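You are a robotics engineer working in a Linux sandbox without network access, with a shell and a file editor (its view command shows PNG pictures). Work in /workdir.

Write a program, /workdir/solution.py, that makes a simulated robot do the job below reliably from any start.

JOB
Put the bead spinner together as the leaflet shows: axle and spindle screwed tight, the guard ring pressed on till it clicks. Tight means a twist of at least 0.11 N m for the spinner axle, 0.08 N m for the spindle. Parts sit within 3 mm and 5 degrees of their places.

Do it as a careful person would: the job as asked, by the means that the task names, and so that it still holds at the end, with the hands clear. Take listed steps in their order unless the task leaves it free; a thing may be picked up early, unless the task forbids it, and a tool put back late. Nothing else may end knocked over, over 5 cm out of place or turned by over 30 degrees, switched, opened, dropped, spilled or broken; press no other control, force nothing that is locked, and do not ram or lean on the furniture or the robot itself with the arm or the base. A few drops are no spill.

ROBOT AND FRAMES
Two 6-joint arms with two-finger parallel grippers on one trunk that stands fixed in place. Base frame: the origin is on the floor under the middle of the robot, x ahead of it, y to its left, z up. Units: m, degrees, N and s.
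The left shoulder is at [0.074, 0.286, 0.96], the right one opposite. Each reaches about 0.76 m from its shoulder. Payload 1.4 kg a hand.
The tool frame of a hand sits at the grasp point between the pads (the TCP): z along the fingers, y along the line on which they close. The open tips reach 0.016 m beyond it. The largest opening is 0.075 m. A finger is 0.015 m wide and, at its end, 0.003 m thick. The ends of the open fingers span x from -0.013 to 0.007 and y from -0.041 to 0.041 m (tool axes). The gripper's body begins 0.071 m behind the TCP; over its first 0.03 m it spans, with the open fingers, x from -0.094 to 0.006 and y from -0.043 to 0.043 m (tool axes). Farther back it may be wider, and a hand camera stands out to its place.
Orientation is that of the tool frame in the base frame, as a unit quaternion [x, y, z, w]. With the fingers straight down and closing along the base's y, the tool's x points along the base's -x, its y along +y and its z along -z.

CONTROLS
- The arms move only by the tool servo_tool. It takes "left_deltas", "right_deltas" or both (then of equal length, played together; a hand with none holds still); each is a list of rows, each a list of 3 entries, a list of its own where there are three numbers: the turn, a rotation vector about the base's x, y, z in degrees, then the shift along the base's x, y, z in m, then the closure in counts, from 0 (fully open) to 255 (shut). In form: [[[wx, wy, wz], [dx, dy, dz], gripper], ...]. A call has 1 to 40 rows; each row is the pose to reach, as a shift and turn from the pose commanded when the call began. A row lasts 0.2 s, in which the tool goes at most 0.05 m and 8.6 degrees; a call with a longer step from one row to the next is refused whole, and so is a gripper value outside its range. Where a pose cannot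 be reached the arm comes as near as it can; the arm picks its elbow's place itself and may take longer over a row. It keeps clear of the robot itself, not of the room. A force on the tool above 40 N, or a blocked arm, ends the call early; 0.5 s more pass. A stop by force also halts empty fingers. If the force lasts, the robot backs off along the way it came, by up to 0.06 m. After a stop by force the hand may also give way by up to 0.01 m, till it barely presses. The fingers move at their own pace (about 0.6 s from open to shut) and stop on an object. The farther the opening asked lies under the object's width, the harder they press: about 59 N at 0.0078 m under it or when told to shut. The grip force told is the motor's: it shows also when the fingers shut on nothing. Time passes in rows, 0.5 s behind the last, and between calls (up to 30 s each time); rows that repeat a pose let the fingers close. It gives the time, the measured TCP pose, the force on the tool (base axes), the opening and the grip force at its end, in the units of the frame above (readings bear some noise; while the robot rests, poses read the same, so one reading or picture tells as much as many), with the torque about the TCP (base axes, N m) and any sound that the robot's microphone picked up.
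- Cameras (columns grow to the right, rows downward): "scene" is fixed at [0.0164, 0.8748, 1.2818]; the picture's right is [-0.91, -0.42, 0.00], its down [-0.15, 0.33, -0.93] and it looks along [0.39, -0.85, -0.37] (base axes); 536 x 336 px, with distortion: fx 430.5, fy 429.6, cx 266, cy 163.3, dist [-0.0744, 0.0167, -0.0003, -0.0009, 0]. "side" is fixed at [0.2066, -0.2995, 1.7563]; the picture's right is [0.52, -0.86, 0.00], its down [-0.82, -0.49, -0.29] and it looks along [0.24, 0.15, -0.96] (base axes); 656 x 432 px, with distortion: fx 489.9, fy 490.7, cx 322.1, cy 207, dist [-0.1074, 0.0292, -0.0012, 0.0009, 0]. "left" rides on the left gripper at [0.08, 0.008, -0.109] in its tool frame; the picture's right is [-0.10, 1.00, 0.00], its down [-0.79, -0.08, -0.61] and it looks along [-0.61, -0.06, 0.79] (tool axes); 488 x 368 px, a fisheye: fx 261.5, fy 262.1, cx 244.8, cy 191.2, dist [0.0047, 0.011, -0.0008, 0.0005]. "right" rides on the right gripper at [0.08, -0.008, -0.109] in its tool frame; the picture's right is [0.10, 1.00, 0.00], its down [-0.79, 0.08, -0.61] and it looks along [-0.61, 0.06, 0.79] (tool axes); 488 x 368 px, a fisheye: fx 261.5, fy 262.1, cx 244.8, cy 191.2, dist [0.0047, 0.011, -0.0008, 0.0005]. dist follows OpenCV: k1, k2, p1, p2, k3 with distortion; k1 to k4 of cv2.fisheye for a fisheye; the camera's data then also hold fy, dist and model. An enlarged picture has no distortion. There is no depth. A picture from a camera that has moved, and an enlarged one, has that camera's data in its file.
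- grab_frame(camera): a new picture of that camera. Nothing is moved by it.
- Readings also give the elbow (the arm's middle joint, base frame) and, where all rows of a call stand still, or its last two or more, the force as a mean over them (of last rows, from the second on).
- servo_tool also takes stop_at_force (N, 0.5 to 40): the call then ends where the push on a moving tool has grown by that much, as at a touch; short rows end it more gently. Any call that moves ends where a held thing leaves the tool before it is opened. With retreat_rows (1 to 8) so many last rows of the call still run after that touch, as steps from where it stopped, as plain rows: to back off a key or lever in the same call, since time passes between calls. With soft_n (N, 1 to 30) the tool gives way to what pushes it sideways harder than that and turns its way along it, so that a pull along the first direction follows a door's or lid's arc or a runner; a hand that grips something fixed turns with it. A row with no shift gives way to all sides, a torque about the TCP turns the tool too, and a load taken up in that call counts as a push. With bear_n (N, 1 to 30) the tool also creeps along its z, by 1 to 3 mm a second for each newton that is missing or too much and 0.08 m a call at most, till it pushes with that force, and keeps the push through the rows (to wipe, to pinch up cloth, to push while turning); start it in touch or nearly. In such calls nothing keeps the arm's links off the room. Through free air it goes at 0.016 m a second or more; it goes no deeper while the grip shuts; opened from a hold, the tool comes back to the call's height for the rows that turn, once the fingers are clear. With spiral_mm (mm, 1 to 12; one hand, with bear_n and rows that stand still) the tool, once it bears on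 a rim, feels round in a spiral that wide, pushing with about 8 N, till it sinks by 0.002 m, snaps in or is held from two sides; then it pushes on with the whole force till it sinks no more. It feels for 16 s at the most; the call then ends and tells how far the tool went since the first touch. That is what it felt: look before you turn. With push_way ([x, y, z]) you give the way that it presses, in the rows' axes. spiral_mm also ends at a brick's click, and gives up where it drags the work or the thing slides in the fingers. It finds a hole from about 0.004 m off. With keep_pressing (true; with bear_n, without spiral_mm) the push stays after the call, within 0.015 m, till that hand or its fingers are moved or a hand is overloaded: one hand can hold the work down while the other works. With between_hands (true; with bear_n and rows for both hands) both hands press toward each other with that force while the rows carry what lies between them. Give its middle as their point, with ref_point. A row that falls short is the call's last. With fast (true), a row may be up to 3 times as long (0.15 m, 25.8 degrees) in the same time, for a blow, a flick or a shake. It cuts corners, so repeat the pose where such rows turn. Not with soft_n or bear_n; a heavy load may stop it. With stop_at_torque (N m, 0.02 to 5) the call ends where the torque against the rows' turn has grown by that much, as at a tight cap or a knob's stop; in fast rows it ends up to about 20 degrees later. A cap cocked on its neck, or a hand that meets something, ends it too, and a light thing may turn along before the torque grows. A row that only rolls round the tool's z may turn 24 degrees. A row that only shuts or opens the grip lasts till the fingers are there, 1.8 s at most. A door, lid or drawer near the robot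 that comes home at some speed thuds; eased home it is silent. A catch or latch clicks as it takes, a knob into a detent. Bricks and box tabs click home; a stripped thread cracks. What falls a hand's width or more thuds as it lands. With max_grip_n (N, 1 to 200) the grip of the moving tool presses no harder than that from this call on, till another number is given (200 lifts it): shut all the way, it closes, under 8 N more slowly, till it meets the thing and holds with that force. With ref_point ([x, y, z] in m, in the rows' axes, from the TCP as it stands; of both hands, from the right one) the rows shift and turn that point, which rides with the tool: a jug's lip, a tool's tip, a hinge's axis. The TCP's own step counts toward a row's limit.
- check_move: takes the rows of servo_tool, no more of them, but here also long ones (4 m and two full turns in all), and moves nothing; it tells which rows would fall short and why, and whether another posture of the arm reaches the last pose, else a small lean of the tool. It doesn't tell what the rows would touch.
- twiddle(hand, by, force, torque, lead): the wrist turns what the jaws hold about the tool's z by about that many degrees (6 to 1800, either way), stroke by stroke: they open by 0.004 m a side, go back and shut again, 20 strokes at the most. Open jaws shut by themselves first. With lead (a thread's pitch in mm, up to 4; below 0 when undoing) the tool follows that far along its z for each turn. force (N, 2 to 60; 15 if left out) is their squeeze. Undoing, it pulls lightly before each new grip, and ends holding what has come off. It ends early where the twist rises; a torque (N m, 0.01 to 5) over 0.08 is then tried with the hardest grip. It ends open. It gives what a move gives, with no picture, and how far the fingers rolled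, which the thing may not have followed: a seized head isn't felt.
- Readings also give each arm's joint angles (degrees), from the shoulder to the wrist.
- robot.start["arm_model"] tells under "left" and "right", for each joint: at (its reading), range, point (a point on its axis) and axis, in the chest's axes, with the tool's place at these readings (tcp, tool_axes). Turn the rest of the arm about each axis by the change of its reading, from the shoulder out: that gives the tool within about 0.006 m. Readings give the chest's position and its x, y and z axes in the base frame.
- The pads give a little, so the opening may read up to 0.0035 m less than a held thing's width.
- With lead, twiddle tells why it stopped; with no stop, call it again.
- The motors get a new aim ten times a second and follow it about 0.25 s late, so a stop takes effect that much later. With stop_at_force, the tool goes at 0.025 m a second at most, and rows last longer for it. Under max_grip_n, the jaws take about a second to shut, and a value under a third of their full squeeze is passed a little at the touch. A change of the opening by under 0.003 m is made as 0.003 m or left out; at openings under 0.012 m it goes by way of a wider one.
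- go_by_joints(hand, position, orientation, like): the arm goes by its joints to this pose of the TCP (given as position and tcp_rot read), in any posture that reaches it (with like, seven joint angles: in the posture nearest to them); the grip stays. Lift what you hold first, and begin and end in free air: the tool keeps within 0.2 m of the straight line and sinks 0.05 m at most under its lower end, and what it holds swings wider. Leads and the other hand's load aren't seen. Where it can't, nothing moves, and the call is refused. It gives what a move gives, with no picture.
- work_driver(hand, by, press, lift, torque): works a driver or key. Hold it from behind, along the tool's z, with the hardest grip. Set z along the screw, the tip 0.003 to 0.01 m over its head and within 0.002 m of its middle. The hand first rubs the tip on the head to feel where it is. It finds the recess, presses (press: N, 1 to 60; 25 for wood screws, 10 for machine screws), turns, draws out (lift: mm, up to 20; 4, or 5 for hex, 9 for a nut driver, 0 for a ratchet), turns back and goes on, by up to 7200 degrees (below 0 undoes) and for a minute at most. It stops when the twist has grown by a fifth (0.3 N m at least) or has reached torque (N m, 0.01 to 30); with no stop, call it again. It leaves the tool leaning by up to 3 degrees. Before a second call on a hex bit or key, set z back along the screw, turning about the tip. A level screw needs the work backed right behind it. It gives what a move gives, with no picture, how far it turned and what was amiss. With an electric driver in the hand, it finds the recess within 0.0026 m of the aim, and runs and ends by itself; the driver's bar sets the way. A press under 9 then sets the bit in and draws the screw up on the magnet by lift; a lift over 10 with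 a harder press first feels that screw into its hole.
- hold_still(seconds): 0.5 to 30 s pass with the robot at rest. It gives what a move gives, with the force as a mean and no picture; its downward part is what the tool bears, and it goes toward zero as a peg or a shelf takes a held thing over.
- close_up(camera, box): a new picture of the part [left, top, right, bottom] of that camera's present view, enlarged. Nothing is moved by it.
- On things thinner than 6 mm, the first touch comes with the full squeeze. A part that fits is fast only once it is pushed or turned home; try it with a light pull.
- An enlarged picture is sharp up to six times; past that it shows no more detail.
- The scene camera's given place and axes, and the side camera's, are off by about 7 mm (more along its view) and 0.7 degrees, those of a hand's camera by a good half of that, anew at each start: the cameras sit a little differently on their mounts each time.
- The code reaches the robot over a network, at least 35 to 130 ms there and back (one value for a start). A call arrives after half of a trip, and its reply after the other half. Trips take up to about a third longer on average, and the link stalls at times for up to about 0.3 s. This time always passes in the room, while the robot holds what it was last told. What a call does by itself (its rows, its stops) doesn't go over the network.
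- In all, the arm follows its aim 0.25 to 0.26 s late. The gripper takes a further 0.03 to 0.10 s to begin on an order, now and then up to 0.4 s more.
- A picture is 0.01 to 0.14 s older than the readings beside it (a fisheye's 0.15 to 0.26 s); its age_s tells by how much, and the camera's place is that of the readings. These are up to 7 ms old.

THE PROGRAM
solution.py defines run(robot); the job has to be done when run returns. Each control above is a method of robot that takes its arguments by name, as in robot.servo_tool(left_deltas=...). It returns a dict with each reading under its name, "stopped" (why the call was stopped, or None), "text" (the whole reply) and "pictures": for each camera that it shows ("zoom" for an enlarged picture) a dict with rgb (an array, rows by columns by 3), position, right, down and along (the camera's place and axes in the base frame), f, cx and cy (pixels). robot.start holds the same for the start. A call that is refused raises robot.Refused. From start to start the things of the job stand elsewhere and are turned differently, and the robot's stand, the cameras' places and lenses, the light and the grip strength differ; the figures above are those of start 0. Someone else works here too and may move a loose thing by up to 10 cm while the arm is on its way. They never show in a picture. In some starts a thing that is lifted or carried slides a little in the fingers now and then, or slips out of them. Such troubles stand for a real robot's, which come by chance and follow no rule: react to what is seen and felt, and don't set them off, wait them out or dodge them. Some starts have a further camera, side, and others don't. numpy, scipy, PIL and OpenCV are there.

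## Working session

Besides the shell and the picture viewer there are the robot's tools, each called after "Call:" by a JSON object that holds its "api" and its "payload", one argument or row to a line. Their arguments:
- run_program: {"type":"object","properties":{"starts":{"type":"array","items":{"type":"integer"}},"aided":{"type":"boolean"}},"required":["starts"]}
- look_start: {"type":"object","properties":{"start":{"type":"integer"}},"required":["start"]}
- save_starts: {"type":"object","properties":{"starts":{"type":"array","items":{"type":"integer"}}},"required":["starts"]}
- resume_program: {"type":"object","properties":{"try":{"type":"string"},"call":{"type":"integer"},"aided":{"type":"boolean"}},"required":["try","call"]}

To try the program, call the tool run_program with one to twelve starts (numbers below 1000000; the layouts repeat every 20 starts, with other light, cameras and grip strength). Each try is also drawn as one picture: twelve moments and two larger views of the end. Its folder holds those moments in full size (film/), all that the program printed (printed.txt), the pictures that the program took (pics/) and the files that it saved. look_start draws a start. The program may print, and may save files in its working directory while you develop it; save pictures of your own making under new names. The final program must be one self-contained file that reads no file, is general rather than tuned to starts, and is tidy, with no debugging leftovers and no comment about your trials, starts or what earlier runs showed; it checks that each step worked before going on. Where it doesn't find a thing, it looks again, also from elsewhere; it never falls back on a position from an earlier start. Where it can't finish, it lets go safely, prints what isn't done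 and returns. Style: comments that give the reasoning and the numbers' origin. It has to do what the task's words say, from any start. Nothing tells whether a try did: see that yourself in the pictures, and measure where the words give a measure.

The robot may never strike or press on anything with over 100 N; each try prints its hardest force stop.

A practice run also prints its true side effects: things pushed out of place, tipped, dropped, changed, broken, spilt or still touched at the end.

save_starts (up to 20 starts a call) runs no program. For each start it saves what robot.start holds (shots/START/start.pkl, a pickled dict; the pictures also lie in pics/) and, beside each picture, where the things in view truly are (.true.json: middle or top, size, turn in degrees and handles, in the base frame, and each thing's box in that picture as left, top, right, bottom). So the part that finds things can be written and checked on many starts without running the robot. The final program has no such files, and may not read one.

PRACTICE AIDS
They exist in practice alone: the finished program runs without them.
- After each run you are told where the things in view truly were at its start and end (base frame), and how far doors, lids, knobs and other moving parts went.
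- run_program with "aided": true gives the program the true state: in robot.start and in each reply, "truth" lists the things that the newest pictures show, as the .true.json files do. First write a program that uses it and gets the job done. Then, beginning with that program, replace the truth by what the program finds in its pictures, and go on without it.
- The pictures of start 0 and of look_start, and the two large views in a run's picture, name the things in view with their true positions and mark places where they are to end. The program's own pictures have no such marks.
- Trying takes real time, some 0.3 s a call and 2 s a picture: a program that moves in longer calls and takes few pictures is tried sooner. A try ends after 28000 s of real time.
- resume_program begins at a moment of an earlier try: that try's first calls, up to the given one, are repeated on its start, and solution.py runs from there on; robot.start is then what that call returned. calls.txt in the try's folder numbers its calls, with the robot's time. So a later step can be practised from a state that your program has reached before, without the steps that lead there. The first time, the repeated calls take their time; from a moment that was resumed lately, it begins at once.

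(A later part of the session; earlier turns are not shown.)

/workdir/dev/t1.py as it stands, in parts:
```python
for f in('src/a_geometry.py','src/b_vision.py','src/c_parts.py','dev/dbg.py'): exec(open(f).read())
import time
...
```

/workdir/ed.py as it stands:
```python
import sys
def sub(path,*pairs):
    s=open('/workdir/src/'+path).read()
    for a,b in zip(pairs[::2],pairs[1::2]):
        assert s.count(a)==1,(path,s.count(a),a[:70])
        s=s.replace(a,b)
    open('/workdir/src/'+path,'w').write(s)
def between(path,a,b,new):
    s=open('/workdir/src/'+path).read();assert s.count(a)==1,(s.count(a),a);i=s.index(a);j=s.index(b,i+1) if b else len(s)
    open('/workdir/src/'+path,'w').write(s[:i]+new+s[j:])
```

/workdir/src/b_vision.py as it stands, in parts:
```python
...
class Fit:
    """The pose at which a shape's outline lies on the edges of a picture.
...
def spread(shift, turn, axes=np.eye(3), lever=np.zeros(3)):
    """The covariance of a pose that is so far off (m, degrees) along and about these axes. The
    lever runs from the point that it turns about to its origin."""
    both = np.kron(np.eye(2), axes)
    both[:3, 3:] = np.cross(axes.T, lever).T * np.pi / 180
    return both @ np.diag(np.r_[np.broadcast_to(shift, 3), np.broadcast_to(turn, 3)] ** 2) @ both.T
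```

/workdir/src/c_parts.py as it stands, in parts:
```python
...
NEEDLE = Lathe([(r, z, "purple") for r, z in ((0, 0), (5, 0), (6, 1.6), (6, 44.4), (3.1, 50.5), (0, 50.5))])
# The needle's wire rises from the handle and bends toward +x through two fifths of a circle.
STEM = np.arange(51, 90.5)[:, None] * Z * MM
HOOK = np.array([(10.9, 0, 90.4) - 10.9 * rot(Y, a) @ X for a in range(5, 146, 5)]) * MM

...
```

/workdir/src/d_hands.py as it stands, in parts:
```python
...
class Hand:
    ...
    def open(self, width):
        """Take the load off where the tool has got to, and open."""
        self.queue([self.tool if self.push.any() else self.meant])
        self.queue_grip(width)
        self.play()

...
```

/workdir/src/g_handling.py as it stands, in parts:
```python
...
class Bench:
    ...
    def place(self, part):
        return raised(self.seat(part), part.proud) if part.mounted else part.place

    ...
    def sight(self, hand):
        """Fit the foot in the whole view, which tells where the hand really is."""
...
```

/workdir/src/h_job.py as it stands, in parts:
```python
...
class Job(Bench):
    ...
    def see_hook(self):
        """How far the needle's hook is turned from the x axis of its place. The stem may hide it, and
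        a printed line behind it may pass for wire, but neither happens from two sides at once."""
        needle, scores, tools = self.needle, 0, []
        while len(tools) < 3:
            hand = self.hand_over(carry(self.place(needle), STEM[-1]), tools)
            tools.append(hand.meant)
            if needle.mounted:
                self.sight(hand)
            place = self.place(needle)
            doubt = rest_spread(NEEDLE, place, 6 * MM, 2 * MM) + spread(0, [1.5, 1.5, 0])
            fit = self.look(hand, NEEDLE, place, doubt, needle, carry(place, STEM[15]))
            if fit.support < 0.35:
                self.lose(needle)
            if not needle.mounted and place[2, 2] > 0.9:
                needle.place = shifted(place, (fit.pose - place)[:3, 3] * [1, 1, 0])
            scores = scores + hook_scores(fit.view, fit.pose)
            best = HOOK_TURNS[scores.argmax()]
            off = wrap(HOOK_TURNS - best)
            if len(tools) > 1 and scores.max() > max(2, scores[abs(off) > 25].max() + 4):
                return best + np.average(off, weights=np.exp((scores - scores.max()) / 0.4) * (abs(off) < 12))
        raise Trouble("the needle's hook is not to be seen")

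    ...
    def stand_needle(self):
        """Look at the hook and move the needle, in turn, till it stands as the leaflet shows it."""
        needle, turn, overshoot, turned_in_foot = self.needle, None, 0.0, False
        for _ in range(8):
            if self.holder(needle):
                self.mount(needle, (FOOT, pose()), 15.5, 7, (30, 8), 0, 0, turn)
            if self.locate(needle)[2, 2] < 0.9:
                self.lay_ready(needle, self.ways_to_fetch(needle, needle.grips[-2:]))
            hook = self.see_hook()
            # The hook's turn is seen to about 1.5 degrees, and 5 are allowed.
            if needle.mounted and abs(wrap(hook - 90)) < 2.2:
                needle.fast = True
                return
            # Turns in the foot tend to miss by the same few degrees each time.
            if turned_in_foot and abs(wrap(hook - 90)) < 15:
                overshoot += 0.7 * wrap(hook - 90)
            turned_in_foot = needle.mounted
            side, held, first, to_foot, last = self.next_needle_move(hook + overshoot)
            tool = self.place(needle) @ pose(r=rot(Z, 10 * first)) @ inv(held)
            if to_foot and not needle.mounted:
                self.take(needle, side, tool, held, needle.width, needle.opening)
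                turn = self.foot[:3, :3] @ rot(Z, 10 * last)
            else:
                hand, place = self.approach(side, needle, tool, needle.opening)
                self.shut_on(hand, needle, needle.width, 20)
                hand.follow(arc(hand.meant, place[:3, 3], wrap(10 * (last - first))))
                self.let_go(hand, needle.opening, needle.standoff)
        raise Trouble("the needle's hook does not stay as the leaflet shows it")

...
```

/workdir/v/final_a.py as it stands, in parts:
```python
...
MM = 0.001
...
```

```bash
cd /workdir && python - <<'EOF'
exec(open('/workdir/ed.py').read())
sub('c_parts.py','np.arange(51, 90.5)','np.arange(52.4, 92)','(10.9, 0, 90.4)','(10.9, 0, 91.8)')
sub('h_job.py','''            if needle.mounted:
                self.sight(hand)
            place''','''            seated = needle.mounted and self.sight(hand)[1]
            place''','''            if not needle.mounted and place[2, 2] > 0.9:
''','''            if seated:
                # The foot tells the needle's height and tilt better than its own handle does.
                fit = Fit(fit.view, NEEDLE, place, spread([1.5 * MM, 1.5 * MM, 0.3 * MM], [0.5, 0.5, 0.01]), fit.covers)
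            elif not needle.mounted and place[2, 2] > 0.9:
''','''# The hook's turn is seen to about 1.5 degrees, and 5 are allowed.''','''# The hook's turn is seen to about 1 degree, and 5 are allowed.''')
EOF
sed -n '/def see_hook/,/def next_needle/p' src/h_job.py; grep -n 'STEM\|HOOK\b' src/*.py | cut -c1-160; sed -n '/^class Fit/,/def outline/p' src/b_vision.py
```

```text
    def see_hook(self):
        """How far the needle's hook is turned from the x axis of its place. The stem may hide it, and
        a printed line behind it may pass for wire, but neither happens from two sides at once."""
        needle, scores, tools = self.needle, 0, []
        while len(tools) < 3:
            hand = self.hand_over(carry(self.place(needle), STEM[-1]), tools)
            tools.append(hand.meant)
            seated = needle.mounted and self.sight(hand)[1]
            place = self.place(needle)
            doubt = rest_spread(NEEDLE, place, 6 * MM, 2 * MM) + spread(0, [1.5, 1.5, 0])
            fit = self.look(hand, NEEDLE, place, doubt, needle, carry(place, STEM[15]))
            if fit.support < 0.35:
                self.lose(needle)
            if seated:
                # The foot tells the needle's height and tilt better than its own handle does.
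                fit = Fit(fit.view, NEEDLE, place, spread([1.5 * MM, 1.5 * MM, 0.3 * MM], [0.5, 0.5, 0.01]), fit.covers)
            elif not needle.mounted and place[2, 2] > 0.9:
                needle.place = shifted(place, (fit.pose - place)[:3, 3] * [1, 1, 0])
            scores = scores + hook_scores(fit.view, fit.pose)
            best = HOOK_TURNS[scores.argmax()]
            off = wrap(HOOK_TURNS - best)
            if len(tools) > 1 and scores.max() > max(2, scores[abs(off) > 25].max() + 4):
                return best + np.average(off, weights=np.exp((scores - scores.max()) / 0.4) * (abs(off) < 12))
        raise Trouble("the needle's hook is not to be seen")

    def next_needle_move(self, hook):
src/c_parts.py:29:STEM = np.arange(52.4, 92)[:, None] * Z * MM
src/c_parts.py:30:HOOK = np.array([(10.9, 0, 91.8) - 10.9 * rot(Y, a) @ X for a in range(5, 146, 5)]) * MM
src/e_finding.py:156:    image, pixel = np.log(view.rgb + 12), view.pixel_size(carry(place, HOOK[0])) / MM
src/e_finding.py:170:    stem = carry(place, STEM)
src/e_finding.py:174:        hook = carry(place @ pose(r=rot(Z, turn)), HOOK)
src/f_bench.py:81:    needle.bulk = np.vstack([needle.bulk, STEM] + [HOOK[::4] @ rot(Z, turn) - drop * Z for turn in range(0, 360, 20)
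src/f_bench.py:183:    hook = carry(held @ pose(r=rot(Z, turn)), HOOK)
src/h_job.py:215:            hand = self.hand_over(carry(self.place(needle), STEM[-1]), tools)
src/h_job.py:220:            fit = self.look(hand, NEEDLE, place, doubt, needle, carry(place, STEM[15]))
class Fit:
    """The pose at which a shape's outline lies on the edges of a picture.

    It begins at a guess whose spread (m and degrees, as a covariance) tells how far off it may
    be. Support is the share of the outline that met an edge; surprise is how far from the guess
    it ends, in spreads."""

    def __init__(self, view, shape, guess, spread, covers=()):
        self.view, self.shape, self.guess, self.covers = view, shape, guess, covers
        self.pose, self.support, self.count = guess, 0.0, 0
        self.prior, self.information = np.linalg.inv(spread), np.zeros((6, 6))
        self.pixel = pixel = view.pixel_size(carry(guess, shape.middle))
        self.step = max(4 * pixel, shape.size / 70)
        shift, turn = np.sqrt(np.diag(spread)).reshape(2, 3).max(1)
        reach = np.clip(2.5 * shift / pixel, 6, 120)
        span = np.clip(max(reach / 2, np.radians(turn) * shape.size / pixel), 6, 30)
        if reach > 12:
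            self.slide(reach)
        for span in (span, span, max(5, span / 2)):
            self.search(int(span))
        for span in (4, 3, 3):
            self.refine(span)
        off = difference(guess, self.pose)
        self.surprise = np.sqrt(off @ self.prior @ off)

    def outline(self):
```

```bash
cd /workdir && cat src/e_finding.py | sed -n '1,150p'
```

```text
# ---------------------------------------------------------------- finding things on the table

def plan_grid(cell):
    """The part of the table's plane that the arms can work on."""
    return np.stack(np.meshgrid(np.arange(0.15, 0.78, cell), np.arange(-0.6, 0.46, cell), TABLE,
                                indexing="ij"), -1)[:, :, 0]


CELL = 2 * MM
PLAN = plan_grid(CELL)


def resting(shape, tilt=0):
    """A shape that rests on the table over the origin, tipped toward +x."""
    r = rot(Y, tilt)
    low = (shape.surface(CELL)[0] @ r[2]).min()
    return pose((TABLE - low) * Z - r @ shape.middle * [1, 1, 0], r)


def is_round(shape, place):
    """Whether a thing looks the same from all sides, as a turned part does that stands upright."""
    return isinstance(shape, Lathe) and place[2, 2] > 0.9


def ground(boards, points):
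    """The table, or the top of one of the boards, under these points."""
    under = points * [1, 1, 0]
    for board, place in boards:
        under[(abs(carry(inv(place), points)) < board.half + 3 * MM)[..., :2].all(-1), 2] = board.height
    return under


def squared(shape, place, upright=25):
    """A turned part's pose without the roll about its own axis, which no picture shows: one that
    is tilted by less than so many degrees is set upright, and any other gets its x downward."""
    if isinstance(shape, Block):
        return pose(place[:3, 3], rot(Z, bearing_of(place[:3, 0])))
    axis = place[:3, 2]
    r = np.eye(3) if angle(axis, Z) < upright else rot(Z, bearing_of(axis)) @ rot(Y, angle(axis, Z))
    return pose(carry(place, shape.middle) - r @ shape.middle, r)


def at_rest(shape, rest, place, boards):
    """A resting pose, moved to lie under this pose and turned to its heading."""
    heading = bearing_of(place[:3, 2]) if rest[2, 2] < 0.9 else 0
    return pose(ground(boards, carry(place, shape.middle)), rot(Z, heading)) @ rest


def telling_colours(shape):
    """Polished steel mirrors what is around it, so its grey tells little."""
    return set(shape.colours) - {GREY} or {GREY}


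def stencils(shape, rest):
    """For each colour of a resting shape, a filter that answers to that colour where the shape
    has it from above, and to its lack around the shape; and the mean height of what shows."""
    p, colours = shape.surface(CELL / 2)
    p = carry(rest, p)
    order, half = np.argsort(p[:, 2]), int(shape.size / 2 / CELL) + 6
    top = np.full((2 * half + 1,) * 2, -1)
    top[tuple(np.round(p[order, :2] / CELL).astype(int).T + half)] = order
    away = distance_transform_edt(top < 0)
    around = (away > 1.5) & (away < 4.5)
    masks = {colour: (top >= 0) & (colours[top] == colour)
             for colour in (telling_colours(shape) if is_round(shape, rest) else set(colours))}
    return ({colour: np.float32(mask / mask.sum() - 0.8 * around / around.sum())
             for colour, mask in masks.items() if mask.sum() > 15}, p[top[top >= 0], 2].mean())


def sightings(view, shape, rest, others, under):
    """The likeliest places of a shape that rests so, by its colours, as (score, pose)."""
    filters, level = stencils(shape, rest)
    uv, mask = view.pixels(under + level * Z), view.without(others)
    maps = {colour: sample(np.float32(likeness(view.features, colour) * mask), uv, cv2.BORDER_CONSTANT)
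            for colour in filters}
    headings = [0] if is_round(shape, rest) else range(0, 360, 12)
    scores = []
    for heading in headings:
        scores.append(0)
        for colour, kernel in filters.items():
            spin = cv2.getRotationMatrix2D((len(kernel) // 2,) * 2, heading, 1)
            scores[-1] += cv2.filter2D(maps[colour], -1, cv2.warpAffine(kernel, spin, kernel.shape))
    best, found = np.max(scores, axis=0) / len(filters), []
    for _ in range(3):
        i, j = np.unravel_index(best.argmax(), best.shape)
        if best[i, j] < 0.12:
            break
        heading = headings[np.argmax([score[i, j] for score in scores])]
        found.append((best[i, j], pose(under[i, j], rot(Z, heading)) @ rest))
        best[np.linalg.norm(PLAN - PLAN[i, j], axis=2) < 0.6 * shape.size] = 0
    return found


def rest_spread(shape, place, shift, rise):
    """How far off a resting part may be: mostly along the table, and in its heading."""
    return spread([shift, shift, rise], [1, 1, 0.01 if is_round(shape, place) else min(8, 2 * shift / MM)])


def free_fit(view, shape, place, earlier=None):
    """A fit of a part that may be tilted in any way, near a pose or an earlier fit in another view."""
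    def fit_near(place, shift, tilt):
        return Fit(view, shape, place, spread(shift, [tilt, tilt, 0.01], place[:3, :3], -place[:3, :3] @ shape.middle))

    if earlier and earlier.support > 0.45:
        return Fit(view, shape, earlier.pose, np.linalg.inv(earlier.information + earlier.prior) + spread(3 * MM, 1.5))
    middle = carry(place, shape.middle)
    guesses = [place] + [raised(turned(place, rot(axis, 20), middle), 0.1 * shape.size) for axis in (X, Y, -X, -Y)]
    fits = [fit_near(fit_near(guess, 8 * MM, 12).pose, 3 * MM, 4) for guess in guesses]
    return max(fits, key=lambda fit: fit.support)


def search(views, shape, rests, others=(), boards=(), astray=False, rise=2 * MM):
    """The best fit of a shape in any of the views, with its merit; None if nothing is like it.
    Only a part that has gone astray is looked for on the boards too, or leaning on something."""
    under = ground(boards if astray else (), PLAN)
    seen = [(score, place, view) for view in views for rest in rests
            for score, place in sightings(view, shape, rest, others, under)
            if astray or not ground(boards, carry(place, shape.middle))[2]]
    fits = []
    for rank, (score, place, view) in enumerate(sorted(seen, key=lambda s: -s[0])[:16 if astray else 8]):
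        fit = Fit(view, shape, place, rest_spread(shape, place, 4 * MM + rise, rise))
        # A small outline that is free to tilt fits almost anywhere.
        if astray and shape.size > 0.08 and rank < 4 and fit.support < 0.6:
            fit = free_fit(view, shape, place)
        # What really is there shows at the same place from elsewhere.
        witnesses = {id(other) for _, there, other in seen
                     if np.linalg.norm(carry(there, shape.middle) - carry(place, shape.middle)) < 0.02}
        fit.merit = (fit.support + score) / 2 * ramp(fit.count, 8, 24) + astray * 0.05 * (len(witnesses) - 2)
        fits.append(fit)
    return max(fits, key=lambda fit: fit.merit, default=None)


def stands_at(views, shape, place, covers):
    """How sure it is that a part stands about there, by its outline and by its telling colour in the
    second best of the views; and just where it stands."""
    points, colours = shape.surface(max(MM, shape.size / 25))
    colour, found = min(telling_colours(shape)), []
    for view in views:
        fit = Fit(view, shape, place, rest_spread(shape, place, 3 * MM, 1.5 * MM), covers)
        eye, p = view.camera[:3, 3], carry(fit.pose, points[colours == colour])
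        p = p[view.shows(p) & ~hidden(p + MM * unit(eye - p), eye, [(shape, fit.pose), *covers])]
        match = likeness(sample(view.features, view.pixels(p)[None]), colour).mean() if len(p) else 0
        found.append((np.sqrt(fit.support * match) * ramp(fit.count, 6, 14), fit.pose))
    found.sort(key=lambda one: -one[0])
    return found[1][0], shifted(place, (found[0][1] - place)[:3, 3] * [1, 1, 0])


HOOK_TURNS = np.arange(0, 360, 1.5)
```

```bash
cd /workdir && for f in runs/0[56]*_start*/log.txt; do n=$(grep -c "TROUBLE.*'locate'" $f); [ $n -gt 0 ] && { echo "== $f $n $(grep -c FAILED $(dirname $f)/printed.txt)"; grep -B1 "TROUBLE.*'locate'" $f | grep -v '^--' | sed -E 's/\[\(.*//; s/FOUND foot.*rack \[[^]]*\]//' | cut -c1-210 | head -8; }; done 2>/dev/null | head -120
```

```text
== runs/058_start182/log.txt 7 1
 465  955.5  d ring None pindle (270, -124, 749, -45, 96) needle (456, -209, 769, 0, 0)
 465  955.5 TROUBLE the guard ring is not to be seen 
 493 1021.1  d ring None pindle (270, -122, 749, -45, 96) needle (457, -210, 769, 0, 0)
 493 1021.1 TROUBLE the guard ring is not to be seen 
 521 1084.7  d ring None pindle (271, -125, 749, -45, 96) needle (457, -209, 769, 0, 0)
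 521 1084.7 TROUBLE the guard ring is not to be seen 
 563 1181.4  d ring None pindle (271, -125, 749, -45, 96) needle (458, -210, 769, 0, 0)
 563 1181.4 TROUBLE the guard ring is not to be seen 
== runs/058_start183/log.txt 7 1
 362  714.7  earing None bowl (484, 40, 769, 0, 0) d ring (339, 63, 752, 0, 0) pindle (369, -384, 749, -51, 96) needle (508, -278, 769, 0, 0)
 362  714.7 TROUBLE the second bearing is not to be seen 
 390  787.9  earing None bowl (484, 41, 769, 0, 0) d ring (339, 65, 752, 0, 0) pindle (369, -384, 749, -50, 96) needle (505, -277, 769, 0, 0)
 390  787.9 TROUBLE the second bearing is not to be seen 
 418  861.3  earing None bowl (485, 40, 769, 0, 0) d ring (340, 63, 752, 0, 0) pindle (369, -385, 749, -51, 96) needle (504, -279, 769, 0, 0)
 418  861.3 TROUBLE the second bearing is not to be seen 
 460  963.1  earing None bowl (485, 40, 769, 0, 0) d ring (340, 63, 752, 0, 0) pindle (368, -384, 749, -51, 96) needle (504, -277, 769, 0, 0)
 460  963.1 TROUBLE the second bearing is not to be seen 
== runs/058_start184/log.txt 7 1
 218  507.2  earing None sleeve (477, -233, 773, 0, 0) earing (521, -234, 768, 0, 0) bowl (579, 110, 769, 0, 0) d ring (451, 67, 752, 0, 0) pindle (394, -296, 749, 163, 96) needle (612, -233, 769, 0, 0)
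 218  507.2 TROUBLE the first bearing is not to be seen 
 236  562.4 SAID left hand out of reach, approached as far as the arm can: row 9 (row 9: joint 4 at its end (1 is at the shoulder); short by 0.006 m and 7.0 degrees)
 236  562.4 TROUBLE the left arm fell short 
 238  565.1 SAID left hand out of reach, approached as far as the arm can: row 1 (row 1: joint 4 at its end (1 is at the shoulder); short by 0.009 m and 3.0 degrees)
 238  565.1 TROUBLE the left arm fell short 
 279  664.8  earing None sleeve (478, -235, 773, 0, 0) earing (519, -236, 768, 0, 0) bowl (580, 108, 769, 0, 0) d ring (451, 67, 752, 0, 0) pindle (394, -297, 749, 164, 96) needle (612, -234, 769, 0, 0)
 279  664.8 TROUBLE the first bearing is not to be seen 
== runs/058_start186/log.txt 7 1
 213  496.4  earing None sleeve (328, -268, 773, 0, 0) earing (371, -268, 768, 0, 0) bowl (371, 73, 769, 0, 0) d ring (278, -81, 752, 0, 0) pindle (428, -387, 749, -168, 96) needle (463, -270, 769, 0, 0)
 213  496.4 TROUBLE the first bearing is not to be seen 
 241  571.1  earing None sleeve (328, -271, 773, 0, 0) earing (369, -270, 768, 0, 0) bowl (366, 72, 769, 0, 0) d ring (275, -84, 752, 0, 0) pindle (427, -387, 749, -168, 96) needle (463, -271, 769, 0, 0)
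 241  571.1 TROUBLE the first bearing is not to be seen 
 269  642.6  earing None sleeve (329, -271, 773, 0, 0) earing (371, -271, 768, 0, 0) bowl (369, 70, 769, 0, 0) d ring (276, -83, 752, 0, 0) pindle (426, -387, 749, -168, 96) needle (463, -272, 769, 0, 0)
 269  642.6 TROUBLE the first bearing is not to be seen 
 311  751.9  earing None sleeve (330, -272, 773, 0, 0) earing (372, -272, 768, 0, 0) bowl (369, 69, 769, 0, 0) d ring (277, -84, 752, 0, 0) pindle (428, -389, 749, -169, 96) needle (465, -274, 769, 0, 0)
 311  751.9 TROUBLE the first bearing is not to be seen 
== runs/058_start187/log.txt 7 1
 449 1062.1  bowl None d ring (372, 269, 752, 0, 0) pindle (362, 66, 749, -124, 96) needle (525, -68, 769, 0, 0)
 449 1062.1 TROUBLE the bowl is not to be seen 
 477 1135.3  bowl None d ring (371, 270, 752, 0, 0) pindle (361, 67, 749, -124, 96) needle (523, -70, 769, 0, 0)
 477 1135.3 TROUBLE the bowl is not to be seen 
 505 1208.6  bowl None d ring (372, 267, 752, 0, 0) pindle (364, 63, 749, -124, 96) needle (527, -77, 769, 0, 0)
 505 1208.6 TROUBLE the bowl is not to be seen 
 547 1313.9  bowl None d ring (371, 268, 752, 0, 0) pindle (363, 63, 749, -124, 96) needle (526, -77, 769, 0, 0)
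 547 1313.9 TROUBLE the bowl is not to be seen 
== runs/058_start190/log.txt 7 1
 269  529.5  earing None bowl (453, 88, 769, 0, 0) d ring (323, 65, 752, 0, 0) pindle (290, -159, 749, 122, 96) needle (476, -270, 769, 0, 0)
 269  529.5 TROUBLE the second bearing is not to be seen 
 297  600.4  earing None bowl (452, 88, 769, 0, 0) d ring (322, 64, 752, 0, 0) pindle (289, -161, 749, 124, 96) needle (475, -270, 769, 0, 0)
 297  600.4 TROUBLE the second bearing is not to be seen 
 325  676.1  earing None bowl (453, 88, 769, 0, 0) d ring (323, 64, 752, 0, 0) pindle (291, -160, 749, 124, 96) needle (475, -267, 769, 0, 0)
 325  676.1 TROUBLE the second bearing is not to be seen 
 367  792.4  earing None bowl (453, 88, 769, 0, 0) d ring (323, 65, 752, 0, 0) pindle (289, -160, 749, 123, 96) needle (474, -268, 769, 0, 0)
 367  792.4 TROUBLE the second bearing is not to be seen 
== runs/060_start213/log.txt 1 0
  99  229.9  axle (415, -298, 769, 0, 0) earing (353, -201, 771, 0, 0) sleeve (395, -203, 776, 0, 0) earing (435, -206, 771, 0, 0) bowl (511, 102, 769, 0, 0) d ring (379, 61, 752, 0, 0) pindle (375, -55, 749, -
 103  255.6 TROUBLE the axle is not where it should be 
== runs/061_start220/log.txt 7 1
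 190  391.1  earing (542, -93, 765, 0, 0) sleeve (442, -245, 775, 0, 0) earing (483, -250, 771, 0, 0) bowl (552, 101, 769, 0, 0) d ring (401, 102, 752, 0, 0) pindle (396, -151, 749, 83, 96) needle (577, -256, 7
 192  399.6 TROUBLE the first bearing is not where it should be 
 221  463.6  earing (549, -74, 765, 0, 0) sleeve (442, -244, 777, 0, 0) earing (483, -251, 773, 0, 0) bowl (555, 100, 769, 0, 0) d ring (404, 102, 752, 0, 0) pindle (397, -152, 749, 85, 96) needle (575, -258, 7
 223  474.7 TROUBLE the first bearing is not where it should be 
 238  505.0  earing (544, -100, 765, 0, 0) sleeve (442, -246, 776, 0, 0) earing (483, -250, 771, 0, 0) bowl (554, 99, 769, 0, 0) d ring (404, 101, 752, 0, 0) pindle (396, -154, 749, 85, 96) needle (577, -261, 7
 240  515.4 TROUBLE the first bearing is not where it should be 
 269  580.9  earing (551, -77, 765, 0, 0) sleeve (441, -244, 777, 0, 0) earing (483, -251, 773, 0, 0) bowl (556, 99, 769, 0, 0) d ring (405, 101, 752, 0, 0) pindle (398, -150, 749, 83, 96) needle (575, -259, 77
 272  595.4 TROUBLE the first bearing is not where it should be 
== runs/061_start221/log.txt 1 1
 619 1270.8 SAID right hand out of reach, approached as far as the arm can: row 11 (row 11: joint 4 at its end (1 is at the shoulder); short by 0.002 m and 7.0 degrees)
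 619 1270.8 TROUBLE the right arm fell short 
== runs/061_start222/log.txt 1 0
 368  700.7  bowl (447, 171, 769, 0, 0) d ring (302, 153, 752, 0, 0) pindle None needle (455, -207, 769, 0, 0)
 368  700.7 TROUBLE the spindle is not to be seen 
== runs/061_start224/log.txt 6 1
 207  445.5  earing None sleeve (474, -234, 777, 0, 0) earing (516, -233, 772, 0, 0) bowl (577, 109, 769, 0, 0) d ring (448, 67, 752, 0, 0) pindle (392, -297, 749, 164, 96) needle (606, -234, 773, 0, 0)
 207  445.5 TROUBLE the first bearing is not to be seen 
 235  512.7  earing None sleeve (477, -236, 773, 0, 0) earing (518, -235, 768, 0, 0) bowl (576, 108, 769, 0, 0) d ring (449, 65, 752, 0, 0) pindle (393, -300, 749, 165, 96) needle (612, -236, 769, 0, 0)
 235  512.7 TROUBLE the first bearing is not to be seen 
 263  581.2  earing None sleeve (477, -235, 773, 0, 0) earing (518, -235, 768, 0, 0) bowl (579, 108, 769, 0, 0) d ring (451, 66, 752, 0, 0) pindle (393, -298, 749, 164, 96) needle (611, -236, 769, 0, 0)
 263  581.2 TROUBLE the first bearing is not to be seen 
 305  681.1  earing None sleeve (476, -235, 773, 0, 0) earing (518, -235, 768, 0, 0) bowl (579, 106, 769, 0, 0) d ring (451, 65, 752, 0, 0) pindle (392, -298, 749, 163, 96) needle (611, -238, 769, 0, 0)
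 305  681.1 TROUBLE the first bearing is not to be seen 
== runs/061_start226/log.txt 1 0
 517  953.3  pindle (558, -292, 750, -59, 98) needle (497, -280, 746, -19, 89)
 519  964.9 TROUBLE the spindle is not where it should be 
== runs/064_start304/log.txt 10 1
 265  498.2 TROUBLE no arm has room at the spindle 
 268  503.8 TROUBLE the spindle is not where it should be 
 283  535.0  bowl (577, 113, 769, 0, 0) d ring (450, 65, 752, 0, 0) pindle (688, -34, 750, -104, 96) needle (610, -236, 772, 0, 0)
 285  543.9 TROUBLE the spindle is not where it should be 
 300  575.7  bowl (577, 109, 769, 0, 0) d ring (450, 66, 752, 0, 0) pindle (688, -33, 750, -105, 95) needle (612, -235, 769, 0, 0)
 303  590.6 TROUBLE no camera gets near enough 
 304  593.0 TROUBLE no camera gets near enough 
 305  594.8 TROUBLE no camera gets near enough 
```

```bash
cd /workdir && cat src/[a-z]_*.py > solution.py && awk 'length>120{print FILENAME": "FNR": "length}' solution.py; python -c "import ast;ast.parse(open('solution.py').read())"; python -m pyflakes solution.py 2>/dev/null; wc -l solution.py; cp solution.py v/final_b.py
```

```text
2187 solution.py
```

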